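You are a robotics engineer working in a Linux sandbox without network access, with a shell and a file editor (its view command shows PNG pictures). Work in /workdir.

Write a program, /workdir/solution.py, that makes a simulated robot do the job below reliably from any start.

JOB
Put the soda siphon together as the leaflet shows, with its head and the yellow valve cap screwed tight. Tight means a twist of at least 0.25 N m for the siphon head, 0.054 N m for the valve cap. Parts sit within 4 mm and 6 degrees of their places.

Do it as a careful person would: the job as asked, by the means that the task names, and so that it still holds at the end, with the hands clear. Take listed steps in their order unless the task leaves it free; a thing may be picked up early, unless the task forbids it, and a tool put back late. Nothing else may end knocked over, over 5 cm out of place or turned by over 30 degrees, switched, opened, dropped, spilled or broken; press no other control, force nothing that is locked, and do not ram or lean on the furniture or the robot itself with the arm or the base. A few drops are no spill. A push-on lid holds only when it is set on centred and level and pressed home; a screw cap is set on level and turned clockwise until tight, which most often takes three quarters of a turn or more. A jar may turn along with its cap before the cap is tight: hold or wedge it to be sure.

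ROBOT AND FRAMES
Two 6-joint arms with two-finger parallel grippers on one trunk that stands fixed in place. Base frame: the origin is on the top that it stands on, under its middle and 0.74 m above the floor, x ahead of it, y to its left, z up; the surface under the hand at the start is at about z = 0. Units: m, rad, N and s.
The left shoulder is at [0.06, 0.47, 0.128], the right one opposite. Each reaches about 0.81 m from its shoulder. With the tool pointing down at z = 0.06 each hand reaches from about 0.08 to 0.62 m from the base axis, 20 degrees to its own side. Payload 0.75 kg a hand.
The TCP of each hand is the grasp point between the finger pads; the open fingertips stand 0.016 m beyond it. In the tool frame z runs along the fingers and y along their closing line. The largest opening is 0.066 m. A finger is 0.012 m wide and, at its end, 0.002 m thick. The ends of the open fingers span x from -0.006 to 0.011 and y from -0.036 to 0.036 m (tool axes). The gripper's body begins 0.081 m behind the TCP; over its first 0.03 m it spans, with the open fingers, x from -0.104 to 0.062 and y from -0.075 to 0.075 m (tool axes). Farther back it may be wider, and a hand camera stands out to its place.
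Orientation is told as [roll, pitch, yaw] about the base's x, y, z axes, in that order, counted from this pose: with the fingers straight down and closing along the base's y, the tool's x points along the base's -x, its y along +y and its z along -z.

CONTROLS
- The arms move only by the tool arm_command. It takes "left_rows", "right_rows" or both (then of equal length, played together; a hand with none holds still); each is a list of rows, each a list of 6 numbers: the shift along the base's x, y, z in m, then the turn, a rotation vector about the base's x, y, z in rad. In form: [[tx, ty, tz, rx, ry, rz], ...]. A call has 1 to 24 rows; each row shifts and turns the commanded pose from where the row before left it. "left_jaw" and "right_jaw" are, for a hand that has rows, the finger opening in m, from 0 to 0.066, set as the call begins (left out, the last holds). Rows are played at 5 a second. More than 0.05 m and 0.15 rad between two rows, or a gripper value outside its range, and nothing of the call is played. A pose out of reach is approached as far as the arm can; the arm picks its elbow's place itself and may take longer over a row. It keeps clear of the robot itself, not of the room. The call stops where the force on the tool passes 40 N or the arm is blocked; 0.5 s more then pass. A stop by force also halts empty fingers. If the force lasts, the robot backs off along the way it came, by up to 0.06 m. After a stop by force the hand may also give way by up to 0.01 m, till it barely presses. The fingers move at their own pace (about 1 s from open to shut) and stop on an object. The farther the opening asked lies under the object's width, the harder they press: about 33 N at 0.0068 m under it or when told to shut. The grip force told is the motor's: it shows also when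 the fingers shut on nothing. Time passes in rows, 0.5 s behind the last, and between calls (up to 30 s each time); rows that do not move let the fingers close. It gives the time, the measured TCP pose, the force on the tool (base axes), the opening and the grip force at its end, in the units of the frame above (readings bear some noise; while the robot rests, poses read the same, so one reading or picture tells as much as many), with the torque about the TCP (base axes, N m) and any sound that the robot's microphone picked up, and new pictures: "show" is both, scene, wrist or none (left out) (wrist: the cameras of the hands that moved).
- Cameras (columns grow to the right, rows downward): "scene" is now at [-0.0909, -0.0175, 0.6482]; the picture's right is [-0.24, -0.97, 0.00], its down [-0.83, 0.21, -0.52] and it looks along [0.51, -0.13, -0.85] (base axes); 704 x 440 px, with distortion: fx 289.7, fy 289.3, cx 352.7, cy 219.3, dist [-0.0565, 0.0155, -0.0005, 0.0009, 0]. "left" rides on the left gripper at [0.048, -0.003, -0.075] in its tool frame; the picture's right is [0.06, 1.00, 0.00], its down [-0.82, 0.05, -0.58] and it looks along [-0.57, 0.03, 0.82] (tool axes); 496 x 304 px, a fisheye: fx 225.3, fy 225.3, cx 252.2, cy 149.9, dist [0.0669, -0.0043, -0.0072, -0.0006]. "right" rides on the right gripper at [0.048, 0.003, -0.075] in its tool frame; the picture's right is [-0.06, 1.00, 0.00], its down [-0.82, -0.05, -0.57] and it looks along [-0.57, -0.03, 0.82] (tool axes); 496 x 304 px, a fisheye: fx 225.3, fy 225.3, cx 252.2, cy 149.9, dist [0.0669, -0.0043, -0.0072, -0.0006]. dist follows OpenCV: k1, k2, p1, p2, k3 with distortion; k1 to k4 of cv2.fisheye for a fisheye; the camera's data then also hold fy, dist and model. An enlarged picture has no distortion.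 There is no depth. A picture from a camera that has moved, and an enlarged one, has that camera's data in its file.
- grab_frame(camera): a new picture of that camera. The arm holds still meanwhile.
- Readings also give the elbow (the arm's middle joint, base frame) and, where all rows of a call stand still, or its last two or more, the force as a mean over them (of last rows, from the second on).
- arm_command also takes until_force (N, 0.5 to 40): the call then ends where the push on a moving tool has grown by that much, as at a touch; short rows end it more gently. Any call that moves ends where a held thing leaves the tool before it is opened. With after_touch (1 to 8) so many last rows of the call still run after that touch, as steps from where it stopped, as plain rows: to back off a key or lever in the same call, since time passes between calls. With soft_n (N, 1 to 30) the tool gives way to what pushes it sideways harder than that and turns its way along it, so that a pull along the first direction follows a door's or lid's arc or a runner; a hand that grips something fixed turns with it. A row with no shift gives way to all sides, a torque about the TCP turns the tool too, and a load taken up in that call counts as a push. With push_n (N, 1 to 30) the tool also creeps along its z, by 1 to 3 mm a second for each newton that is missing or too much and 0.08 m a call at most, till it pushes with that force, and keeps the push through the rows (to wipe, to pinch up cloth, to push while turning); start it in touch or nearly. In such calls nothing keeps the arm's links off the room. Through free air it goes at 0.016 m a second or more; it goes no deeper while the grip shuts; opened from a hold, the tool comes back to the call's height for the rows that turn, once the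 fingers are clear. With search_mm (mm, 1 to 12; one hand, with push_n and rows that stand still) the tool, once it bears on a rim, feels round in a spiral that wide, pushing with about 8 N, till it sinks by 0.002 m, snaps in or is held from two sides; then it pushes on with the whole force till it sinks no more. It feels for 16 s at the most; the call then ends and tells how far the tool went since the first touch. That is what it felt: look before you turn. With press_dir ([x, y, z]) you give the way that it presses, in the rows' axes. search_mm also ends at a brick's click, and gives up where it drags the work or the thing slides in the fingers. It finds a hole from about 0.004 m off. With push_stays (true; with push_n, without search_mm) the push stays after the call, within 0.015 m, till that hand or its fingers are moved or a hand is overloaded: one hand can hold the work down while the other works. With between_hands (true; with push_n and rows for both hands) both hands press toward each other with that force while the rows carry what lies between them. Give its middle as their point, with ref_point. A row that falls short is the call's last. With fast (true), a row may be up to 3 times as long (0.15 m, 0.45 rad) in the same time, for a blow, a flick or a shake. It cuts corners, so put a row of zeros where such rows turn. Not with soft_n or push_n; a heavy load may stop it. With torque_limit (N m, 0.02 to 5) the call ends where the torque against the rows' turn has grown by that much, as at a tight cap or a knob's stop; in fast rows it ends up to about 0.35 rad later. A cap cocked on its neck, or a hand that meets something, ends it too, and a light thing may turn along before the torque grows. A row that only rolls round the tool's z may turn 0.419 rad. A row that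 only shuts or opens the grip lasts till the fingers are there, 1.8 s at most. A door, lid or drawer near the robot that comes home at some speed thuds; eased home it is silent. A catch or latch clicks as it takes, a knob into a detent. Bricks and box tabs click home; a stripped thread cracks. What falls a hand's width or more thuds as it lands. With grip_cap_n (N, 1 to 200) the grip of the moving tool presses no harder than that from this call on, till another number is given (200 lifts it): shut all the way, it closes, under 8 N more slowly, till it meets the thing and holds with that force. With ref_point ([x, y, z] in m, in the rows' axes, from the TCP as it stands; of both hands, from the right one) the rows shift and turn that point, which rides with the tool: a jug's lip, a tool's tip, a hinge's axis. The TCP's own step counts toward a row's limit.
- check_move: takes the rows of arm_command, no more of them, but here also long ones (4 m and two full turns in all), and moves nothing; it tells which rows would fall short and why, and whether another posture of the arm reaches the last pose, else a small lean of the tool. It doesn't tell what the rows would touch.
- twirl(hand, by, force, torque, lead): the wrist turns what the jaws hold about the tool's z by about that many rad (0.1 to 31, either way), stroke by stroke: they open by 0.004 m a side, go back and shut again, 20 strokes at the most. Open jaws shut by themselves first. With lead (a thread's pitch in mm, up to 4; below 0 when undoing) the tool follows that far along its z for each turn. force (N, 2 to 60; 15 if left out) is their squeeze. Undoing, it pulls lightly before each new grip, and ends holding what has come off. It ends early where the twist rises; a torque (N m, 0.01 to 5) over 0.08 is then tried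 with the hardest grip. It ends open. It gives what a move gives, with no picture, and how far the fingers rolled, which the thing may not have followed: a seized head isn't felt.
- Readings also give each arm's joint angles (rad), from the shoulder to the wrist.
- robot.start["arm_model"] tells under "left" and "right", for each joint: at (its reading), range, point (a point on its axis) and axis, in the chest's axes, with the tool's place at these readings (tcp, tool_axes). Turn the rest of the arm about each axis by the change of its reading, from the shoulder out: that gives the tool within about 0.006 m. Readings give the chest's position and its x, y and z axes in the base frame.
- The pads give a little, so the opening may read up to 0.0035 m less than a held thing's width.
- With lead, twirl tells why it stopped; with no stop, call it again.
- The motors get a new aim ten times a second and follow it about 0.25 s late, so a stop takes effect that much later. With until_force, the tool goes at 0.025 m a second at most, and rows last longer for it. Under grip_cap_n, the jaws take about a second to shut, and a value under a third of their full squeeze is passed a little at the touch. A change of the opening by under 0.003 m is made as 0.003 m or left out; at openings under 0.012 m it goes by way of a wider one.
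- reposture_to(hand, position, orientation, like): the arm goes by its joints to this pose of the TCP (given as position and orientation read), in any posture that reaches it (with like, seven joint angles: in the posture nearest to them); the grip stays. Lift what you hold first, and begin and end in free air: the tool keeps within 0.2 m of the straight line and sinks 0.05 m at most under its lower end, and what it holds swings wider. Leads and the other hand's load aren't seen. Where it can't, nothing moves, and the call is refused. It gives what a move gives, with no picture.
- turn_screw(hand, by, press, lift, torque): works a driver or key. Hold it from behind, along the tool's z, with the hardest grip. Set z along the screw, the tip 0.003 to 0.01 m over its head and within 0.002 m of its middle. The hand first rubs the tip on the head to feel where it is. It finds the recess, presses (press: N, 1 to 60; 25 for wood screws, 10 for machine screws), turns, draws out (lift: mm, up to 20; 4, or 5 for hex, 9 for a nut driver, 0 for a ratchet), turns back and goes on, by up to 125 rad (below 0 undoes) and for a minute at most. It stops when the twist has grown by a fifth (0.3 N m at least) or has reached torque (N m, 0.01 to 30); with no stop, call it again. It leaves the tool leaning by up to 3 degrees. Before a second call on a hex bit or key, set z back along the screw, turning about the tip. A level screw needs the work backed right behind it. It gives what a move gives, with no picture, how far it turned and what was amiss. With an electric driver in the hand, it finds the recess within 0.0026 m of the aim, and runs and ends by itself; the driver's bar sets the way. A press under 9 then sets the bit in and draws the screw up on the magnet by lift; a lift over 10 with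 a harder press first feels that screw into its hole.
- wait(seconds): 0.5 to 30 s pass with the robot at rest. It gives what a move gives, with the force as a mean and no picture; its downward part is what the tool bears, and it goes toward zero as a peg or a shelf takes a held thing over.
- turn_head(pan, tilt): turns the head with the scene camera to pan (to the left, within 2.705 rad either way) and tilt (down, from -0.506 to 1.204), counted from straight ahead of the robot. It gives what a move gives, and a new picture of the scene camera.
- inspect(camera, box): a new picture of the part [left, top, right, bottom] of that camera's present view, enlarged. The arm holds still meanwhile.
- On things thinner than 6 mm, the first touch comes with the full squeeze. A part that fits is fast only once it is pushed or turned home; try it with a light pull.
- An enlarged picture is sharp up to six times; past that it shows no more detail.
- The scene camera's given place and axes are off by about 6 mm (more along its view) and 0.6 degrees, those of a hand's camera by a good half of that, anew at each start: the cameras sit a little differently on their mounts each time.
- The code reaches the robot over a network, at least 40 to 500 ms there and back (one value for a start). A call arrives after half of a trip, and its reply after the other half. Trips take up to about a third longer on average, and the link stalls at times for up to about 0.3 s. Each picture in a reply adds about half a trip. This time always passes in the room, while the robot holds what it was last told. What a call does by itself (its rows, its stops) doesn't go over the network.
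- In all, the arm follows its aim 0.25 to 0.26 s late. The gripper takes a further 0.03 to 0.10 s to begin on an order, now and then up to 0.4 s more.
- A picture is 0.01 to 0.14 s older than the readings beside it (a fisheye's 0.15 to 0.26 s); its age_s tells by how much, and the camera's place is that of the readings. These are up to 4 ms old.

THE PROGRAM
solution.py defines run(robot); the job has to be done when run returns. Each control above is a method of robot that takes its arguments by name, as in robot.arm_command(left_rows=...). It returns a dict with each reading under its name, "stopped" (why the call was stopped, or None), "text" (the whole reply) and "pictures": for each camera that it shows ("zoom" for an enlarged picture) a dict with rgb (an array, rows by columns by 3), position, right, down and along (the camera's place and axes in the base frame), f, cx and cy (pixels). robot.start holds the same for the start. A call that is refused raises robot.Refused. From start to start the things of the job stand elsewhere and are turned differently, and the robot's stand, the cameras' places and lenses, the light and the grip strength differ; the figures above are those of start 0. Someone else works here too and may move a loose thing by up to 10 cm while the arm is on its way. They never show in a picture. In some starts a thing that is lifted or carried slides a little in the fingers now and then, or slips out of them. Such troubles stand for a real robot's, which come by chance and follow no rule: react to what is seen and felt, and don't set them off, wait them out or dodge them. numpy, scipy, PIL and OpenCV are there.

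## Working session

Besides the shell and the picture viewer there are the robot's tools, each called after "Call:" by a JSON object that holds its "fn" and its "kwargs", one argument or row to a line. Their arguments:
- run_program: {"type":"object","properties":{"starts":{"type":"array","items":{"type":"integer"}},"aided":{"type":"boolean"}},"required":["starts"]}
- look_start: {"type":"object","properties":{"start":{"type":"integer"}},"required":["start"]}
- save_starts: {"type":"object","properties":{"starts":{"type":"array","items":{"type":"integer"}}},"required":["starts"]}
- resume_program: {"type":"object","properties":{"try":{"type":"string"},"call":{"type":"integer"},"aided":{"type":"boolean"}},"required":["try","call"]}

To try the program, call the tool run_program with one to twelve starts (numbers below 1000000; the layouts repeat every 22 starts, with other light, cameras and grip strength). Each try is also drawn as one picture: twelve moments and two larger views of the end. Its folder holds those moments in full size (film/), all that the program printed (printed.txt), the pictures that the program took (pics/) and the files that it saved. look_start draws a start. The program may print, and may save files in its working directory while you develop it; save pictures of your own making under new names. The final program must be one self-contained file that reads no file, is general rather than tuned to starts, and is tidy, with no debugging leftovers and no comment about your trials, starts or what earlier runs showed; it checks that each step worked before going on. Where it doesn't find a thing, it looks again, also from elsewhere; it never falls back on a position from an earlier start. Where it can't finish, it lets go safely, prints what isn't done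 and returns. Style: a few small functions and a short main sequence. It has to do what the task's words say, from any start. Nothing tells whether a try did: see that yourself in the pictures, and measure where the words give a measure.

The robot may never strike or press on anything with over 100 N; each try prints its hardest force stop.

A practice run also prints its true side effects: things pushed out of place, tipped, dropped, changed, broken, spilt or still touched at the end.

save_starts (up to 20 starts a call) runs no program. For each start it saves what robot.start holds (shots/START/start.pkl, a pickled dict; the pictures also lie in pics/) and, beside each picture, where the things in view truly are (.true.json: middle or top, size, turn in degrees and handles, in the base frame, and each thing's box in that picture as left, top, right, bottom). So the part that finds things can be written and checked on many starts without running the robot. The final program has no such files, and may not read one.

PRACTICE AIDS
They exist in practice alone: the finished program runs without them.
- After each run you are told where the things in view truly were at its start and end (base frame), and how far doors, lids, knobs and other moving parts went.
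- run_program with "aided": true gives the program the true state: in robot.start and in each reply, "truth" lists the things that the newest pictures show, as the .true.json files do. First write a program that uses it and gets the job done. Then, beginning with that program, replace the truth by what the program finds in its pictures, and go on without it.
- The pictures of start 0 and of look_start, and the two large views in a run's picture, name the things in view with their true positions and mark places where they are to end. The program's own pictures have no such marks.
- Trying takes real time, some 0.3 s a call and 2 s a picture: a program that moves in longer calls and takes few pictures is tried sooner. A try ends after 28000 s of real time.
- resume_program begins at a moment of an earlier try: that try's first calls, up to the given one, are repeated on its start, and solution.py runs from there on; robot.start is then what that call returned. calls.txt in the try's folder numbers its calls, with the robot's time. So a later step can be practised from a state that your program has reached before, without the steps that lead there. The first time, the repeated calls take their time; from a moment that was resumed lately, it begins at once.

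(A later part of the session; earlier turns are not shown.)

View /workdir/runs/019_start13/film.png

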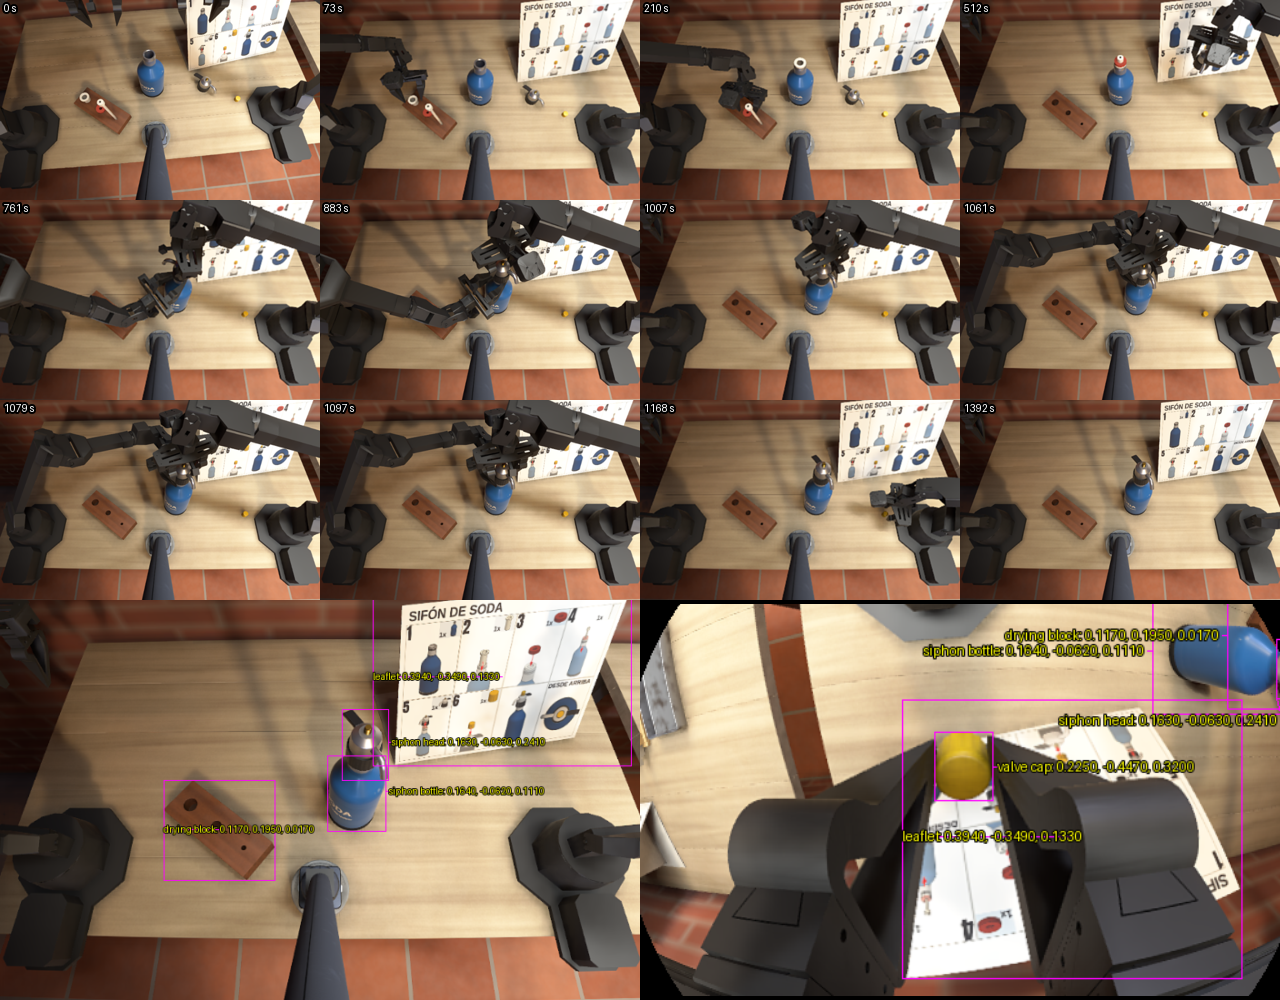

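```bash
cd /workdir && sed -n 103,215p runs/019_start13/log.txt | cut -c1-290
```

```text
[311  449s  554w  60c] ==== checkpoint siphon head call 311
[313  461s  560w  60c] left move by [ 47. 329. -10.] to [270. 450. 270.] err [ 1.1 -1.8 -0.8] [ 0.2  0.2 -0.8] q [-0.1  -0.4   1.83 -0.01  1.82 -0.12] w 0.0659
[314  463s  561w  60c] right jaws 0.066 {} -> 0.0659 0.0
[317  477s  568w  60c] right move by [   7. -170. -181.] to [ 189. -209.  104.] err [-1.3 -1.5  7.4] [-1.   0.8 -0.3] q [ 1.12 -0.14  2.14 -0.03  1.12 -2.77] w 0.0659
[319  478s  570w  61c]   see r.hea 73/288 d6.1  | [ -15.7 -204.3   35.4] tilt [-0. -0.] true [ -19. -208.   36.] 0 y-50.0 off[-1.4  0.3 -0.3  2.2  1.8  0.6]
[320  483s  573w  61c] right move by [ -5.   3. -54.] to [ 186. -207.   56.] err [ 0.2 -0.3  0.7] [-0.  -0.2  0.1] q [ 1.15 -0.05  2.24 -0.04  0.92 -2.69] w 0.0659
[322  484s  575w  62c]   see r.hea 72/377 d0.8  | [ -16.2 -204.2   35.4] tilt [-0. -0.] true [ -19. -208.   36.] 0 y-50.0 off[-1.5  0.3 -0.3  2.3  1.8  0.6]
[331  494s  581w  62c] right glide by [ -0.9   0.1 -31. ] err [ 0.2 -0.   0.6] [-0.1  0.   0.3] left 28 24 20 16 12 9 5 1 1 side 1.8 0.9 1.6 1.2 0.9 0.7 1.3 0.1 0.2 F [0.4, -1.4, -2.0] w 0.0659
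[333  495s  583w  63c]   see r.hea 76/327 d0.2  | [ -16.6 -204.4   35.4] tilt [ 0. -0.] true [ -19. -208.   36.] 0 y-50.0 off[-1.5  0.2 -0.3  2.3  1.9  0.6]
[335  498s  584w  63c] right glide by [-0.5 -0.1 -0.8] err [0.  0.3 0.9] [-0.1 -0.   0.1] left 1 1 side 0.6 0.5 F [0.1, 1.2, 0.0] w 0.0659
[336  501s  586w  63c] right jaws 0.0 {'grip_cap_n': 200} -> 0.0496 28.1
[339  504s  589w  63c] right glide by [0. 0. 8.] err [ 0.2 -0.1 -0.2] [ 0.8 -0.1 -0. ] left 3 1 0 side 0.2 0.3 0.2 F [1.5, 1.6, -2.6] w 0.0496
[341  505s  592w  64c]   see r.hea 70/300 d0.2  | [ -16.6 -204.7   43.3] tilt [ 0.9 -0. ] true [ -19. -208.   43.] 1 y-50.0 off[-1.5  0.2 -0.3  2.3  1.9  0.7]
[344  520s  607w  64c] right move by [  35. -243.  295.] to [ 220. -450.  330.] err [ 1.1  2.6 -2.6] [-0.3  0.9  0.3] q [ 0.15 -0.52  1.72 -0.03  2.02  0.12] w 0.0496
[345  521s  608w  64c] left jaws 0.063 {} -> 0.0629 0.1
[347  533s  618w  64c] left move by [  -1. -428.  -72.] to [269.  21. 199.] err [-1.7  2.4  6.7] [ 0.5 -0.9  0.2] q [-0.76  0.83  1.01 -1.42  2.03 -1.3 ] w 0.0629
[349  534s  621w  65c]   see l.bot 60/200 d4.2  | [  0.   0. 111.] tilt [-0.  0.] true [  0.   0. 111.] 0 y-122.0 off[-0.4 -0.3  0.9  0.6 -0.3  1.2]
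[350  538s  624w  65c] left move by [-33. -16. -12.] to [232.   7. 191.] err [-0.1 -0.2  4.2] [-0.4 -0.4  0.2] q [-0.83  0.8   1.09 -1.43  1.97 -1.22] w 0.0629
[352  540s  627w  65c]   see l.bot 77/200 d1.1  | [ -0.2   0.  111. ] tilt [-0.  -0.1] true [  0.   0. 111.] 0 y-122.0 off[-0.4  0.   1.3 -0.4  0.1  0.8]
[360  548s  634w  66c] left glide by [-23.7  -6.3  -8.9] err [-0.  -0.2  1.3] [-0.4  0.1  0.1] left 22 18 14 10 6 3 1 0 side 0.9 0.6 0.8 0.7 0.3 0.4 0.8 1.3 F [2.0, -2.0, -0.1] w 0.0629
[362  550s  637w  66c]   see l.bot 60/242 d1.1  | [ -0.1  -0.  111. ] tilt [ 0. -0.] true [  0.   0. 111.] 0 y-122.0 off[-0.4  0.   1.2 -0.6  0.2  0.8]
[364  553s  640w  66c] left glide by [ 0.1  0.5 -2.2] err [-0.3 -0.   0.7] [-0.  -0.1  0.7] left 1 1 side 0.3 0.3 F [-0.2, 0.4, 0.4] w 0.0629
[365  555s  646w  66c] left jaws 0.0 {'grip_cap_n': 200} -> 0.037 28.2
[374  564s  668w  66c] left glide by [ 0.  0. 10.] err [0.3 0.  1.3] [ 0.  -0.1  0.7] left 10 10 9 7 5 1 0 -1 -1 side 0.1 0.4 0.5 0.2 0.5 1.2 0.8 0.3 0.3 F [-0.7, 0.0, -7.9] w 0.037
[387  577s  696w  67c] left glide by [-30.3 -60.   -1.3] err [ 0.1 -0.   0.4] [ 0.  -0.   0.2] left 62 55 48 42 35 29 22 16 9 3 1 1 0 side 1.9 1.1 0.6 0.8 0.4 0.7 0.3 0.9 0.6 0.7 0.1 0.3 0.4 F [0.2, -0.5, -7.1] w 0.037
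[391  581s  705w  67c] left glide by [ -0.1   0.  -11.4] err [0.4 0.1 0.8] [ 0.2  0.1 -0.1] left 10 2 0 1 side 0.2 0.7 0.4 0.4 F [-2.9, 5.0, -8.3] w 0.037
[392  582s  708w  67c] left jaws 0.05499999999999999 {} -> 0.0548 0.0
[393  586s  711w  67c] left move by [56. 21. 11.] to [235. -39. 203.] err [ 0.2 -0.1 -3.9] [ 0.3  0.6 -0. ] q [-0.87  0.93  0.83 -1.51  1.9  -1.37] w 0.0548
[394  588s  713w  67c] left jaws 0.066 {} -> 0.0659 0.1
[395  592s  716w  67c] left move by [42. 38. 80.] to [276.  -0. 280.] err [-2.2  0.1  0.8] [ 0.1 -0.4 -0.5] q [-0.78  0.75  1.1  -1.8   1.91 -1.37] w 0.0659
[397  593s  719w  67c]   see l.bot 84/157 d4.2  | [  0.   0. 111.] tilt [-0.  0.] true [  0.   0. 111.] 0 y-122.0 off[-0.3 -0.3  0.9  0.7  0.2  1. ]
[400  607s  732w  67c] right move by [-48. 387. -37.] to [172. -60. 292.] err [-0.2 -1.   1.9] [-0.8  0.4 -0.5] q [ 1.33  0.28  0.97 -0.04  1.88 -2.72] w 0.0496
[404  608s  739w  70c]   see r.bot 0/0 d-1.0, l.bot 83/104 d0.6, s.bot 79/87 d1.9, r.hea 62/292 d0.1, l.hea 54/159 d2.1, s.hea 76/147 d4.2  | [ -3.4  -1.2 302.3] tilt [-1.3  0.4] true [ -4.  -3. 302.] 1 y-38.0 off[-1.   0.1 -0.1  2.   2.3 -2.1]
[405  614s  742w  70c] right move by [ 4.  1. -6.] to [173. -61. 288.] err [-1.  -0.6 -1.6] [-0.3  0.1  0.2] q [ 1.32  0.26  1.02 -0.04  1.82 -2.73] w 0.0496
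[409  615s  749w  72c]   see r.bot 0/0 d-1.0, l.bot 85/76 d0.3, s.bot 88/117 d0.5, r.hea 58/381 d0.1, l.hea 63/172 d1.3, s.hea 82/160 d0.8  | [ -0.5  -0.3 295. ] tilt [-0.3  0. ] true [ -1.  -2. 295.] 0 y-38.0 off[-1.   0.1 -0.1  1.9  2.1 -2.5]
[411  621s  753w  72c] right glide by [ 0.7  0.9 -4.5] err [-0.1  0.2 -0.4] [-0.3 -0.   0.1] left -0 -0 side 0.2 0.2 F [-1.2, -2.5, -6.8] w 0.0496
[415  622s  760w  75c]   see r.bot 0/0 d-1.0, l.bot 81/75 d0.4, s.bot 80/105 d0.6, r.hea 65/427 d0.0, l.hea 59/186 d0.8, s.hea 81/161 d0.7  | [  0.1   0.8 290.6] tilt [-0.1 -0.1] true [  0.  -1. 291.] 0 y-38.0 off[-1.   0.  -0.   1.8  2.  -2.6]
[420  631s  766w  75c] right glide by [ -0.1  -0.5 -14.1] err [ 0.3 -0.5 -0.9] [-1.   0.2 -0.1] left 11 8 3 -0 -1 side 0.9 0.4 0.4 0.4 0.5 F [0.8, -0.3, -3.1] w 0.0496
[424  632s  773w  78c]   see r.bot 0/0 d-1.0, l.bot 79/81 d0.8, s.bot 83/92 d0.7, r.hea 65/420 d0.0, l.hea 72/250 d1.1, s.hea 79/165 d0.5  | [  0.6   0.7 276. ] tilt [-0.9  0.4] true [  0.  -1. 276.] 1 y-38.0 off[-1.1 -0.   0.   2.   2.  -2.1]
[429  641s  779w  78c] right glide by [ -0.1   0.3 -15.5] err [-0.2 -0.3  1.4] [-0.8  0.2  0.1] left 14 9 5 1 1 side 0.2 0.5 0.5 0.2 0.4 F [1.0, 3.5, -0.2] w 0.0496
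[433  642s  785w  81c]   see r.bot 0/0 d-1.0, l.bot 76/64 d0.4, s.bot 70/47 d0.6, r.hea 64/353 d0.0, l.hea 54/255 d0.9, s.hea 77/162 d0.2  | [  0.5   0.4 261.2] tilt [-0.6 -0.1] true [  0.  -1. 262.] 0 y-38.0 off[-1.1 -0.1  0.2  1.9  1.8 -2.5]
[440  653s  798w  81c] right glide by [ -0.6  -0.1 -13.7] err [-0.2 -0.3  2.4] [-0.3  0.2  0. ] left 10 6 3 3 2 2 2 side 0.8 0.4 0.2 0.1 0.5 0.5 0.5 F [-0.7, -3.4, -2.5] w 0.0496
[444  654s  806w  84c]   see r.bot 0/0 d-1.0, l.bot 49/24 d0.3, s.bot 69/34 d0.9, r.hea 65/314 d0.3, l.hea 48/231 d0.7, s.hea 81/145 d1.7, ODDS s.head  | [ -0.3  -0.2 249.9] tilt [-0.3  0. ] true [ -1.  -1. 250.] 0 y-38.0 off[-1.1 -0.1  0.2  2.   1.9 -2.5]
[445  660s  813w  84c] left jaws 0.063 {} -> 0.0629 0.1
[449  679s  841w  84c] left move by [-140.   -5.  -92.] to [132.  -4. 193.] err [ 3.6 -0.2 -1.4] [-1.1  0.1  0.4] q [-1.69  0.24  2.21  2.29  1.19  0.46] w 0.0629
[451  680s  844w  85c]   see l.bot 79/142 d5.4  | [ -0.  -0. 111.] tilt [ 0. -0.] true [  0.   0. 111.] 0 y-122.0 off[-0.3 -0.5  0.5  1.5 -0.2 -0.2]
[452  684s  849w  85c] left move by [ 19. -29.  -6.] to [154. -36. 189.] err [-0.9 -0.7 -3.7] [ 0.6 -0.1 -0.4] q [-1.62  0.31  2.12  2.35  1.09  0.48] w 0.0629
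[454  685s  852w  85c]   see l.bot 79/161 d0.6  | [  0.  -0. 111.] tilt [0. 0.] true [  0.   0. 111.] 0 y-122.0 off[-0.3 -0.4  0.4  1.5 -0.1 -0.2]
[464  695s  866w  85c] left glide by [ 14.7 -19.2   0.7] err [0.2 0.4 0.8] [-0.2 -0.1  0.1] left 21 17 13 10 5 1 1 0 0 0 side 0.7 0.5 1.2 0.3 0.4 0.6 0.6 0.8 0.2 0.9 F [-1.1, -2.3, 0.2] w 0.0629
[466  696s  869w  85c]   see l.bot 84/150 d0.7  | [ -0.   0. 111.] tilt [-0. -0.] true [  0.   0. 111.] 0 y-122.0 off[-0.3 -0.4  0.4  1.5 -0.2 -0.3]
[466  696s  869w  85c] left glide by [ 0.2  0.2 -0.7] err [-0.2 -0.2  0.7] [-0.1  0.  -0. ] left  side  F [-0.2, -3.0, -0.7] w 0.0629
[467  700s  875w  85c] left jaws 0.0 {'grip_cap_n': 200} -> 0.037 28.4
[467  700s  875w  85c] ==== checkpoint held call 467
[472  722s  933w  85c] q6 2.790 lag 0.010 T 0.07 LT 0.09 Fz 3.3 z 212.7 ([0.212, 0.284], 6.0, 0) -122.0
[473  724s  937w  85c] right jaws 0.066 {} -> 0.0655 0.0
[474  727s  943w  85c] right move by [-0. -0. 52.] to [172. -61. 291.] err [-1.  -0.5  5.9] [0.5 0.2 0.1] q [ 1.32  0.29  0.94 -0.02  1.89  2.79] w 0.0655
[477  737s  965w  85c] right move by [  1.   1. -49.] to [172. -61. 247.] err [ 1.  -0.7 -0.6] [ 0.  -0.1  0.1] q [ 1.32  0.25  1.18 -0.03  1.7  -0.84] w 0.0655
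[484  744s  978w  85c] right glide by [-1.   0.7 -7.4] err [ 0.3 -0.6 -1.1] [-0.3  0.1 -0.3] left 5 1 -1 -1 -1 -1 -1 side 0.9 0.5 0.6 0.6 0.6 0.1 0.8 F [0.0, 0.6, 0.2] w 0.0655
[485  746s  982w  85c] right jaws 0.0 {'grip_cap_n': 200} -> 0.0496 28.2
[489  761s 1021w  85c] q6 2.801 lag -0.001 T 0.1 LT -0.01 Fz 0.0 z 212.3 ([0.211, 0.282], 158.0, 0) -122.0
[490  763s 1024w  85c] right jaws 0.066 {} -> 0.0659 0.1
[491  766s 1031w  85c] right move by [-0.  0. 52.] to [172. -62. 290.] err [0.3 0.1 2.7] [-0.  -0.4 -0.5] q [ 1.32  0.3   0.95 -0.04  1.89  2.81] w 0.0659
[494  779s 1056w  85c] right move by [ -0.  -0. -46.] to [172. -62. 246.] err [-0.8  0.8 -4.1] [-0.2  0.5 -0.1] q [ 1.32  0.26  1.18 -0.03  1.7  -2.8 ] w 0.0659
[498  783s 1063w  85c] right glide by [ 0.8 -0.8 -3.9] err [-0.5  0.5  0.1] [-0.6  0.2  0.3] left 2 0 -0 0 side 1.5 0.9 0.4 0.6 F [0.7, -1.5, -2.8] w 0.0659
[499  785s 1068w  85c] right jaws 0.0 {'grip_cap_n': 200} -> 0.0481 27.6
[504  807s 1121w  85c] q6 2.786 lag 0.014 T 0.07 LT -0.03 Fz -0.9 z 212.3 ([0.207, 0.282], -161.0, 2) -123.0
[505  809s 1126w  85c] right jaws 0.066 {} -> 0.0659 0.2
[506  812s 1133w  85c] right move by [ 1. -0. 52.] to [172. -60. 290.] err [ 0.6 -0.2  4.3] [ 0.3 -0.1  0. ] q [ 1.32  0.31  0.93 -0.03  1.91  2.78] w 0.0659
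[509  823s 1154w  85c] right move by [ -0.   1. -50.] to [172. -60. 246.] err [ 0.2  0.  -0.4] [-0.3  0.1 -0.1] q [ 1.32  0.27  1.16 -0.03  1.73 -1.02] w 0.0659
[512  826s 1160w  85c] right glide by [-0.2 -0.  -7.6] err [ 0.1 -0.1  1.5] [-0.5  0.1 -0. ] left 2 1 1 side 0.2 0.2 0.1 F [-0.4, -1.6, -2.9] w 0.0659
[513  828s 1167w  85c] right jaws 0.0 {'grip_cap_n': 200} -> 0.0492 28.2
[517  844s 1211w  85c] q6 2.791 lag 0.009 T 0.07 LT -0.08 Fz -1.4 z 211.9 ([0.207, 0.28], -15.0, 1) -124.0
[518  846s 1214w  85c] right jaws 0.066 {} -> 0.0659 0.0
[519  849s 1219w  85c] right move by [ 0.  0. 52.] to [170. -59. 291.] err [ 0.1 -0.3  2.2] [-0.1  0.1 -0.1] q [ 1.32  0.32  0.91 -0.03  1.93  2.79] w 0.0659
[522  863s 1248w  86c] right move by [  1.  -0. -45.] to [170. -59. 247.] err [-0.3 -0.5 -0.4] [ 0.1 -0.   0.2] q [ 1.32  0.27  1.15 -0.03  1.73 -2.8 ] w 0.0659
[526  867s 1257w  86c] right glide by [ 0.3  0.5 -7.6] err [ 0.2 -0.4  0. ] [-0.1  0.2 -0. ] left 3 2 0 0 side 0.3 0.8 0.4 0.4 F [0.1, -2.9, -3.9] w 0.0659
[527  869s 1262w  86c] right jaws 0.0 {'grip_cap_n': 200} -> 0.0481 27.9
[528  872s 1269w  86c]    !! arm_command stopped in row 9 (right hand): the torque grew by the amount asked; the commanded pose is now the measured one ['stopped in row 9 (right hand): the torque grew by the amount asked; the commanded pose is now the measured one']
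[529  872s 1270w  86c] q6 -2.365 lag 0.000 T -0.19 LT 0.26 Fz -0.6 z 212.1 ([0.206, 0.279], -41.0, 1) -126.0
[531  873s 1275w  86c] q6 -2.370 lag 0.017 T -0.12 LT 0.07 Fz 0.3 z 212.1 ([0.206, 0.279], -41.0, 1) -126.0
[532  875s 1278w  86c] q6 -2.370 lag 0.029 T 0.13 LT -0.09
[533  876s 1281w  86c] q6 -2.368 lag 0.039 T 0.26 LT -0.13
[535  878s 1285w  86c] q6 -2.359 lag 0.042 T 0.2 LT -0.19 Fz 0.4 z 212.1 ([0.206, 0.279], -41.0, 1) -126.0
[536  880s 1288w  86c] q6 -2.342 lag 0.037 T 0.3 LT -0.17
[537  881s 1290w  86c] q6 -2.338 lag 0.045 T 0.27 LT -0.19
[539  882s 1294w  86c] q6 -2.327 lag 0.045 T 0.29 LT -0.21 Fz 0.3 z 212.1 ([0.206, 0.279], -43.0, 1) -127.0
[540  884s 1297w  86c] q6 -2.317 lag 0.048 T 0.36 LT -0.23
[541  886s 1299w  86c] q6 -2.307 lag 0.050 T 0.35 LT -0.23
[543  887s 1304w  86c] q6 -2.292 lag 0.047 T 0.41 LT -0.24 Fz 1.4 z 212.1 ([0.206, 0.279], -45.0, 1) -128.0
[544  889s 1307w  86c] q6 -2.286 lag 0.053 T 0.4 LT -0.25
[545  890s 1309w  86c] q6 -2.274 lag 0.053 T 0.43 LT -0.27
[547  891s 1314w  86c] q6 -2.264 lag 0.055 T 0.4 LT -0.28 Fz -0.2 z 212.1 ([0.206, 0.279], -47.0, 1) -129.0
[548  893s 1317w  86c] q6 -2.250 lag 0.053 T 0.46 LT -0.3
[549  894s 1320w  86c] q6 -2.239 lag 0.054 T 0.42 LT -0.32
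[551  896s 1324w  86c] q6 -2.230 lag 0.057 T 0.43 LT -0.33 Fz 1.1 z 212.1 ([0.206, 0.279], -49.0, 1) -131.0
[552  898s 1327w  86c] q6 -2.215 lag 0.054 T 0.48 LT -0.28
[553  899s 1330w  86c] q6 -2.205 lag 0.056 T 0.47 LT -0.3
[555  900s 1334w  86c] q6 -2.191 lag 0.054 T 0.51 LT -0.34 Fz 0.0 z 212.1 ([0.206, 0.279], -51.0, 1) -132.0
[556  902s 1337w  86c] q6 -2.186 lag 0.061 T 0.49 LT -0.33
[557  903s 1340w  86c] q6 -2.174 lag 0.061 T 0.49 LT -0.34
[559  905s 1344w  86c] q6 -2.165 lag 0.064 T 0.47 LT -0.34 Fz 0.5 z 212.1 ([0.206, 0.279], -52.0, 1) -133.0
[560  906s 1347w  86c] q6 -2.151 lag 0.062 T 0.53 LT -0.32
[561  908s 1350w  86c] q6 -2.141 lag 0.064 T 0.58 LT -0.42
[562  908s 1351w  86c] q6 -2.141 lag 0.064 T 0.58 LT -0.42 Fz 0.5 z 212.1 ([0.206, 0.279], -53.0, 1) -134.0
[563  910s 1354w  86c] right jaws 0.066 {} -> 0.0659 0.0
[564  914s 1360w  86c] right move by [ 1.  2. 54.] to [171. -57. 293.] err [ 0.6  0.1 -1.6] [-0.3  0.1  1. ] q [ 1.32  0.34  0.88 -0.03  1.94 -2.12] w 0.0659
[565  915s 1362w  86c] left jaws 0.05499999999999999 {} -> 0.0555 0.2
[566  919s 1364w  86c] left move by [-40.  57.   8.] to [126.   1. 195.] err [-0.3 -0.  -1.3] [-0.1  0.2  0.2] q [-1.72  0.21  2.25  2.27  1.17  0.48] w 0.0555
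[570  921s 1372w  92c]   see l.bot 49/117 d8.9, r.bot 57/43 d7.4, s.bot 36/92 d7.8, l.hea 46/213 d11.0, r.hea 50/405 d6.5, s.hea 67/429 d10.3, ODDS s.head  | [ -2.3  -4.1 244.6] tilt [ 0.9 -0.6] true [ -1.  -1. 241.] 0 y-53.0 off[-0.3 -0.4  0.4  1.5 -0.2 -0.3]
[570  921s 1372w  92c] SETBACK the siphon head does not sit in its place
[571  929s 1375w  92c] right jaws 0.066 {} -> 0.0659 0.1
[572  932s 1377w  92c] right move by [ 0.  1. 48.] to [174. -55. 344.] err [ 4.  12.8  3.4] [ 4.4 -1.3 -0. ] q [ 1.32  0.53  0.36 -0.03  2.19 -2.11] w 0.0659
[573  933s 1377w  92c] left jaws 0.066 {} -> 0.0659 0.1
```

```bash
cd /workdir && sed -n 216,335p runs/019_start13/log.txt | grep -v "jaws\|glide" | cut -c1-250
```

```text
[574  936s 1379w  92c] left move by [-23.  33.   5.] to [102.  33. 200.] err [0.9 0.1 0.2] [-0.  -0.1  0.1] q [-1.82  0.13  2.35  2.19  1.23  0.51] w 0.0659
[577  951s 1385w  92c] left move by [167. 417.  70.] to [270. 450. 270.] err [-2.3 -1.8 -2.3] [ 0.4  0.6 -0.3] q [-0.1  -0.41  1.85 -0.03  1.82 -0.09] w 0.0659
[580  965s 1392w  92c] right move by [  42. -408.  -17.] to [ 220. -450.  330.] err [ 1.4  2.8 -6.4] [0.3 0.1 0.3] q [ 0.14 -0.52  1.74 -0.01  2.01  0.19] w 0.0659
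[582  966s 1393w  92c]   see s.bot 75/153 d7.8  | [ -0.   -0.1 111. ] tilt [ 0. -0.] true [  0.   0. 111.] 0 y-134.0
[584  968s 1395w  93c]   see s.hea 78/287 d4.9  | [ -1.6  -0.  243.9] tilt [ 0.  -0.4] true [ -1.  -1. 241.] 0 y-53.0
[586  970s 1397w  93c]   see s.cap 93/84 d10.7  | [ -48.4 -274.1    9. ] tilt [ 0. -0.] true [ -46. -268.    9.] 0 y-61.0
[589  981s 1401w  93c] right move by [-60. 390. -10.] to [167. -59. 312.] err [-0.8 -2.7  3.6] [ 0.3 -0.4 -0.4] q [ 1.32  0.29  0.87 -0.01  1.97  0.65] w 0.0659
[591  982s 1403w  94c]   see r.hea 76/279 d4.3  | [ -5.2   1.3 240.2] tilt [ 0.5 -1.9] true [ -1.  -1. 241.] 0 y-53.0 off[ 0.1  0.1  0.2  0.7  0.6 -0.5]
[592  987s 1405w  94c] right move by [  0.   5. -54.] to [163. -57. 261.] err [ 0.4  0.5 -2. ] [-0.1  0.2  0.3] q [ 1.34  0.23  1.16 -0.04  1.72  0.69] w 0.0659
[594  988s 1408w  95c]   see r.hea 66/390 d1.7  | [ -6.3   0.6 240.3] tilt [ 0.5 -2. ] true [ -1.  -1. 241.] 0 y-53.0 off[ 0.   0.1  0.2  0.6  0.6 -0.3]
[605 1000s 1415w  96c]   see r.hea 69/359 d1.5  | [ -7.8   0.3 239.9] tilt [ 0.5 -2. ] true [ -1.  -1. 241.] 0 y-53.0 off[ 0.1  0.1  0.2  0.7  0.6 -0.6]
[614 1022s 1443w  97c] left move by [ -37. -469.  -70.] to [231. -25. 199.] err [-0.4  1.7  4.3] [ 0.5 -1.   0.3] q [-0.85  0.73  1.2  -1.48  1.76 -1.2 ] w 0.0629
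[616 1023s 1447w  97c]   see l.bot 65/145 d6.8  | [ -0.  -0. 111.] tilt [ 0. -0.] true [  0.   0. 111.] 0 y-134.0 off[0.3 0.1 0.  0.8 0.8 0.6]
[617 1027s 1453w  97c] left move by [-36. -26. -10.] to [196. -45. 191.] err [ 0.6 -0.3  0.7] [-0.  -0.1 -0.1] q [-0.94  0.75  1.2  -1.52  1.7  -1.19] w 0.0629
[619 1029s 1457w  98c]   see l.bot 45/163 d1.0  | [ -0.  -0. 111.] tilt [ 0. -0.] true [  0.   0. 111.] 0 y-134.0 off[0.3 0.1 0.  0.8 0.8 0.6]
[621 1031s 1462w  99c]   see l.bot 53/144 d0.9  | [  0.   0. 111.] tilt [-0.  0.] true [  0.   0. 111.] 0 y-134.0 off[0.3 0.1 0.1 0.8 0.9 0.5]
[631 1042s 1479w 100c]   see l.bot 58/128 d1.9  | [ -0.1  -0.3 111. ] tilt [ 0.1 -0. ] true [  0.   0. 111.] 0 y-134.0 off[ 0.3  0.1 -0.   0.6  0.9  0.8]
[636 1049s 1490w 100c] ==== checkpoint held call 636
[637 1050s 1492w 100c]    !! arm_command stopped in row 3 (right hand): the torque grew by the amount asked; the commanded pose is now the measured one ['stopped in row 3 (right hand): the torque grew by the amount asked; the commanded pose is now th
[638 1050s 1493w 100c] q6 0.752 lag 0.000 T -0.39 LT 0.08 Fz 2.8 z 204.3 ([0.206, 0.277], -56.0, 0) -137.0
[640 1052s 1498w 100c] q6 0.744 lag 0.021 T -0.07 LT 0.15 Fz 1.4 z 204.3 ([0.206, 0.277], -56.0, 0) -137.0
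[641 1054s 1500w 100c] q6 0.744 lag 0.033 T -0.01 LT 0.19
[642 1055s 1503w 100c] q6 0.744 lag 0.044 T 0.06 LT 0.06
[644 1057s 1507w 100c] q6 0.748 lag 0.052 T 0.29 LT -0.15 Fz 3.2 z 204.3 ([0.206, 0.277], -56.0, 0) -137.0
[645 1058s 1510w 100c] q6 0.753 lag 0.060 T 0.24 LT -0.16
[646 1060s 1512w 100c] q6 0.763 lag 0.061 T 0.42 LT -0.2
[648 1061s 1516w 100c] q6 0.778 lag 0.058 T 0.41 LT -0.14 Fz 7.6 z 204.3 ([0.206, 0.277], -57.0, 0) -137.0
[649 1063s 1519w 100c] q6 0.786 lag 0.062 T 0.4 LT -0.2
[650 1064s 1521w 100c] q6 0.804 lag 0.056 T 0.37 LT -0.19
[652 1066s 1525w 100c] q6 0.815 lag 0.057 T 0.35 LT -0.14 Fz 10.3 z 204.3 ([0.206, 0.277], -58.0, 0) -137.0
[653 1067s 1528w 100c] q6 0.822 lag 0.062 T 0.4 LT -0.23
[654 1069s 1531w 100c] q6 0.838 lag 0.058 T 0.35 LT -0.18
[656 1070s 1535w 100c] q6 0.854 lag 0.054 T 0.37 LT -0.13 Fz -1.7 z 204.3 ([0.206, 0.277], -59.0, 0) -137.0
[657 1072s 1538w 100c] q6 0.867 lag 0.054 T 0.31 LT -0.12
[658 1073s 1541w 100c] q6 0.876 lag 0.057 T 0.29 LT -0.19
[660 1075s 1545w 100c] q6 0.888 lag 0.056 T 0.26 LT -0.09 Fz 7.6 z 204.3 ([0.206, 0.277], -59.0, 0) -137.0
[661 1076s 1548w 100c] q6 0.916 lag 0.040 T 0.17 LT -0.11
[662 1078s 1551w 100c] q6 0.928 lag 0.041 T 0.19 LT -0.03
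[664 1079s 1555w 100c] q6 0.938 lag 0.042 T 0.18 LT -0.11 Fz 0.5 z 204.3 ([0.206, 0.277], -59.0, 0) -137.0
[665 1081s 1558w 100c] q6 0.946 lag 0.046 T 0.18 LT -0.11
[666 1082s 1560w 100c] q6 0.957 lag 0.047 T 0.21 LT -0.07
[668 1084s 1564w 100c] q6 0.973 lag 0.044 T 0.22 LT -0.16 Fz 0.0 z 204.3 ([0.206, 0.277], -59.0, 0) -137.0
[669 1085s 1567w 100c] q6 0.982 lag 0.047 T 0.25 LT -0.15
[670 1087s 1570w 100c] q6 0.994 lag 0.046 T 0.22 LT -0.18
[672 1088s 1574w 100c] q6 1.005 lag 0.047 T 0.21 LT -0.21 Fz 0.0 z 204.3 ([0.206, 0.277], -59.0, 0) -137.0
[673 1090s 1577w 100c] q6 1.019 lag 0.045 T 0.26 LT -0.21
[674 1091s 1579w 100c] q6 1.026 lag 0.050 T 0.35 LT -0.15
[676 1093s 1583w 100c] q6 1.034 lag 0.055 T 0.34 LT -0.21 Fz 3.5 z 204.3 ([0.206, 0.277], -59.0, 0) -138.0
[677 1094s 1586w 100c] q6 1.045 lag 0.055 T 0.41 LT -0.22
[678 1096s 1589w 100c] q6 1.055 lag 0.057 T 0.43 LT -0.21
[680 1097s 1592w 100c] q6 1.065 lag 0.059 T 0.49 LT -0.16 Fz -0.8 z 204.3 ([0.206, 0.277], -60.0, 0) -138.0
[681 1099s 1595w 100c] q6 1.081 lag 0.055 T 0.42 LT -0.19
[682 1100s 1598w 100c] q6 1.088 lag 0.061 T 0.5 LT -0.24
[684 1102s 1601w 100c] q6 1.093 lag 0.067 T 0.5 LT -0.24 Fz 1.8 z 204.3 ([0.206, 0.277], -61.0, 0) -138.0
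[685 1103s 1604w 100c] q6 1.115 lag 0.057 T 0.44 LT -0.19
[686 1105s 1607w 100c] q6 1.130 lag 0.055 T 0.36 LT -0.25
[688 1106s 1611w 100c] q6 1.135 lag 0.061 T 0.49 LT -0.32 Fz -0.5 z 204.3 ([0.206, 0.277], -63.0, 0) -140.0
[689 1108s 1614w 100c] q6 1.140 lag 0.068 T 0.5 LT -0.45
[690 1109s 1616w 100c] q6 1.149 lag 0.071 T 0.59 LT -0.48
[691 1109s 1618w 100c] q6 1.149 lag 0.071 T 0.59 LT -0.48 Fz 0.7 z 204.3 ([0.206, 0.277], -64.0, 0) -140.0
[693 1115s 1626w 100c] right move by [-2. -0. 54.] to [158. -57. 285.] err [ 0.7 -0.3 -1.9] [-0.3 -0.2  1.5] q [ 1.35  0.25  1.04 -0.05  1.82  1.16] w 0.0659
[695 1121s 1630w 100c] left move by [65. 25. 14.] to [237. -33. 200.] err [-0.7 -0.9 -4.8] [ 0.3  0.4 -0. ] q [-0.88  0.91  0.91 -1.5   1.88 -1.34] w 0.0551
[699 1122s 1637w 105c]   see l.bot 63/136 d2.1, r.bot 46/75 d7.5, s.bot 66/40 d4.3, l.hea 51/222 d2.4, r.hea 65/405 d7.6, s.hea 71/383 d1.1  | [ -0.7   0.7 241.5] tilt [-0.2 -0.5] true [ -1.  -1. 241.] 0 y-64.0 off[-0.2  0.  -0.1  0.9  0.1  0.8]
[699 1122s 1637w 105c] ==== checkpoint valve cap call 699
[702 1141s 1645w 106c] left move by [ 38. 488.  76.] to [270. 450. 270.] err [ 1.8 -0.6 -5.9] [0.  1.2 0.4] q [-0.08 -0.4   1.86 -0.03  1.81 -0.11] w 0.0551
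[706 1156s 1651w 106c] right move by [ -42. -271. -188.] to [ 120. -333.   98.] err [-1.  -0.6 -1.2] [-0.1  0.2  0.2] q [ 1.18 -0.64  2.57 -0.03  1.18 -0.37] w 0.0459
[708 1157s 1652w 106c]   see r.cap 91/64 d2.2  | [ -48.  -270.9    9. ] tilt [ 0. -0.] true [ -45. -269.    9.] 0 y-61.0 off[-1.4  0.8 -0.4  2.   2.1 -0.2]
[709 1160s 1653w 106c] right move by [ -2.  -0. -47.] to [ 118. -333.   50.] err [ 0.9  0.  -0.1] [-0.4  0.  -0.1] q [ 1.2  -0.54  2.7  -0.04  0.95 -0.35] w 0.0459
[711 1162s 1655w 106c]   see r.cap 96/103 d0.9  | [ -49.8 -271.9    9. ] tilt [ 0.  -0.1] true [ -45. -269.    9.] 0 y-61.0 off[-1.4  0.9 -0.6  2.1  2.8 -0.2]
[723 1173s 1660w 106c]   see r.cap 90/117 d0.9  | [ -50.2 -271.2    9. ] tilt [ 0. -0.] true [ -45. -269.    9.] 0 y-61.0 off[-1.4  0.9 -0.7  2.1  3.1 -0.2]
[732 1184s 1667w 106c]   see r.cap 80/92 d0.4  | [ -50.4 -271.4   16.7] tilt [ 0.3 -0.4] true [ -45. -269.   17.] 0 y-61.0 off[-1.4  0.9 -0.7  2.1  3.2 -0.2]
[736 1198s 1675w 106c] left move by [  -1. -452.   15.] to [269.  -2. 280.] err [-1.9  1.8  5.6] [ 0.3 -1.2  0.1] q [-0.78  0.72  1.16 -1.82  1.9  -1.35] w 0.0659
[738 1200s 1677w 107c]   see l.bot 88/113 d1.1  | [ -0.  -0. 111.] tilt [ 0. -0.] true [  0.   0. 111.] 0 y-140.0 off[-0.2  0.1  0.   0.6  0.1  0.5]
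[741 1215s 1688w 107c] right move by [ 50. 272. 285.] to [165. -62. 314.] err [0.4 1.9 0.2] [-0.5  0.2 -0.2] q [ 1.35  0.29  0.87 -0.04  1.93 -2.88] w 0.0192
[745 1216s 1696w 112c]   see r.bot 24/22 d8.5, l.bot 0/0 d-1.0, s.bot 37/30 d0.8, r.hea 72/156 d6.7, l.hea 63/167 d1.1, s.hea 74/256 d1.2, r.cap 35/54 d0.2, l.cap 42/36 d3.4, s.cap 0/0 d-1.0  | [  3.3  -3.3 310.9] tilt [ 0.1 -0.6] true [  0.   3. 306
[745 1216s 1696w 112c] SETBACK no camera shows the valve cap over the siphon head
[747 1227s 1702w 112c] left move by [32. 20. -4.] to [301.  17. 286.] err [-0.3 -0.8  0.2] [-0.   0.2  0. ] q [-0.72  0.76  1.09 -1.82  1.96 -1.39] w 0.0659
[750 1239s 1710w 112c] left move by [-31. 434. -17.] to [270. 450. 270.] err [ 2.3 -1.  -5.4] [0.2 1.  0.1] q [-0.09 -0.38  1.83 -0.02  1.84 -0.13] w 0.0659
[753 1253s 1720w 112c] right move by [  51. -384.    7.] to [ 220. -450.  330.] err [-0.1  0.6 -2.2] [-0.1  0.8  0.3] q [ 0.15 -0.51  1.73 -0.01  1.99  0.2 ] w 0.0192
[755 1255s 1722w 112c]   see s.bot 84/130 d11.2  | [  0.    0.1 111. ] tilt [-0.  0.] true [  0.   0. 111.] 0 y-140.0
[759 1269s 1731w 112c] left move by [  -1. -451.   12.] to [271.  -4. 280.] err [-2.2  1.9  5.6] [ 0.2 -1.2  0.2] q [-0.79  0.72  1.15 -1.8   1.9  -1.34] w 0.0659
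[761 1270s 1733w 113c]   see l.bot 59/135 d4.0  | [  0.  -0. 111.] tilt [0. 0.] true [  0.   0. 111.] 0 y-140.0 off[-0.   0.2 -0.1  0.5 -0.1  0.5]
[764 1285s 1744w 113c] right move by [-60. 376.  -7.] to [171. -72. 317.] err [ 0.5 -0.5  1.8] [-0.7  0.5 -0.3] q [ 1.3   0.28  0.89 -0.    1.99 -2.73] w 0.0192
[768 1286s 1753w 118c]   see r.bot 11/112 d17.6, l.bot 14/39 d12.3, s.bot 41/77 d13.6, r.hea 78/202 d18.4, l.hea 60/161 d8.9, s.hea 74/269 d9.5, r.cap 45/51 d0.6, l.cap 26/28 d2.3, s.cap 39/26 d0.8  | [  3.4 -16.6 308.4] tilt [-2.1  2.2] true [  7. -
[768 1286s 1753w 118c] SETBACK no camera shows the valve cap over the siphon head
[770 1297s 1759w 118c] left move by [33. 19. -3.] to [297.  16. 283.] err [-0.2 -1.5  0.2] [ 0.1  0.1 -0. ] q [-0.72  0.77  1.06 -1.8   1.95 -1.4 ] w 0.0659
[773 1309s 1768w 119c] left move by [-26. 435. -13.] to [270. 450. 270.] err [ 2.7  0.1 -5.8] [-0.1  1.1  0.3] q [-0.08 -0.39  1.85 -0.03  1.81 -0.1 ] w 0.0659
[776 1323s 1778w 119c] right move by [  49. -370.   10.] to [ 220. -450.  330.] err [ 0.8 -0.  -0.8] [-0.1  0.8  0.1] q [ 0.12 -0.51  1.71 -0.01  2.02  0.12] w 0.0192
[778 1324s 1780w 119c]   see s.bot 86/140 d5.0  | [  0.4  -0.1 111. ] tilt [0.1 0.2] true [  0.   0. 111.] 0 y-140.0
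[782 1338s 1789w 119c] left move by [  -1. -452.   16.] to [272.  -4. 280.] err [-1.6  1.1  5.5] [ 0.3 -1.   0.2] q [-0.79  0.73  1.14 -1.81  1.9  -1.35] w 0.0659
[784 1340s 1791w 119c]   see l.bot 88/117 d4.8  | [  0.  -0. 111.] tilt [0. 0.] true [  0.   0. 111.] 0 y-140.0 off[ 0.1  0.2 -0.1  0.5 -0.1  0.5]
[787 1354s 1803w 119c] right move by [-62. 388. -14.] to [166. -62. 315.] err [-1.3  0.5  1.5] [-0.7  0.5  0.2] q [ 1.32  0.31  0.84 -0.    2.   -2.89] w 0.0192
[791 1356s 1810w 123c]   see r.bot 0/0 d-1.0, l.bot 0/0 d-1.0, s.bot 27/33 d3.3, r.hea 75/192 d9.6, l.hea 64/167 d4.0, s.hea 76/272 d5.4, r.cap 48/49 d0.6, l.cap 39/33 d0.3, s.cap 18/21 d1.1  | [ -3.   -4.7 303.4] tilt [-2.   1.7] true [  1.  -8. 305
[791 1356s 1810w 123c] SETBACK no camera shows the valve cap over the siphon head
[793 1365s 1816w 123c] left move by [34. 19. -3.] to [300.  17. 282.] err [-1.3 -1.4  0.7] [0. 0. 0.] q [-0.72  0.77  1.06 -1.81  1.95 -1.4 ] w 0.0659
[796 1377s 1826w 123c] left move by [-28. 434. -12.] to [270. 450. 270.] err [ 2.3 -0.4 -5.3] [0.  1.1 0.1] q [-0.08 -0.39  1.85 -0.04  1.81 -0.1 ] w 0.0659
```

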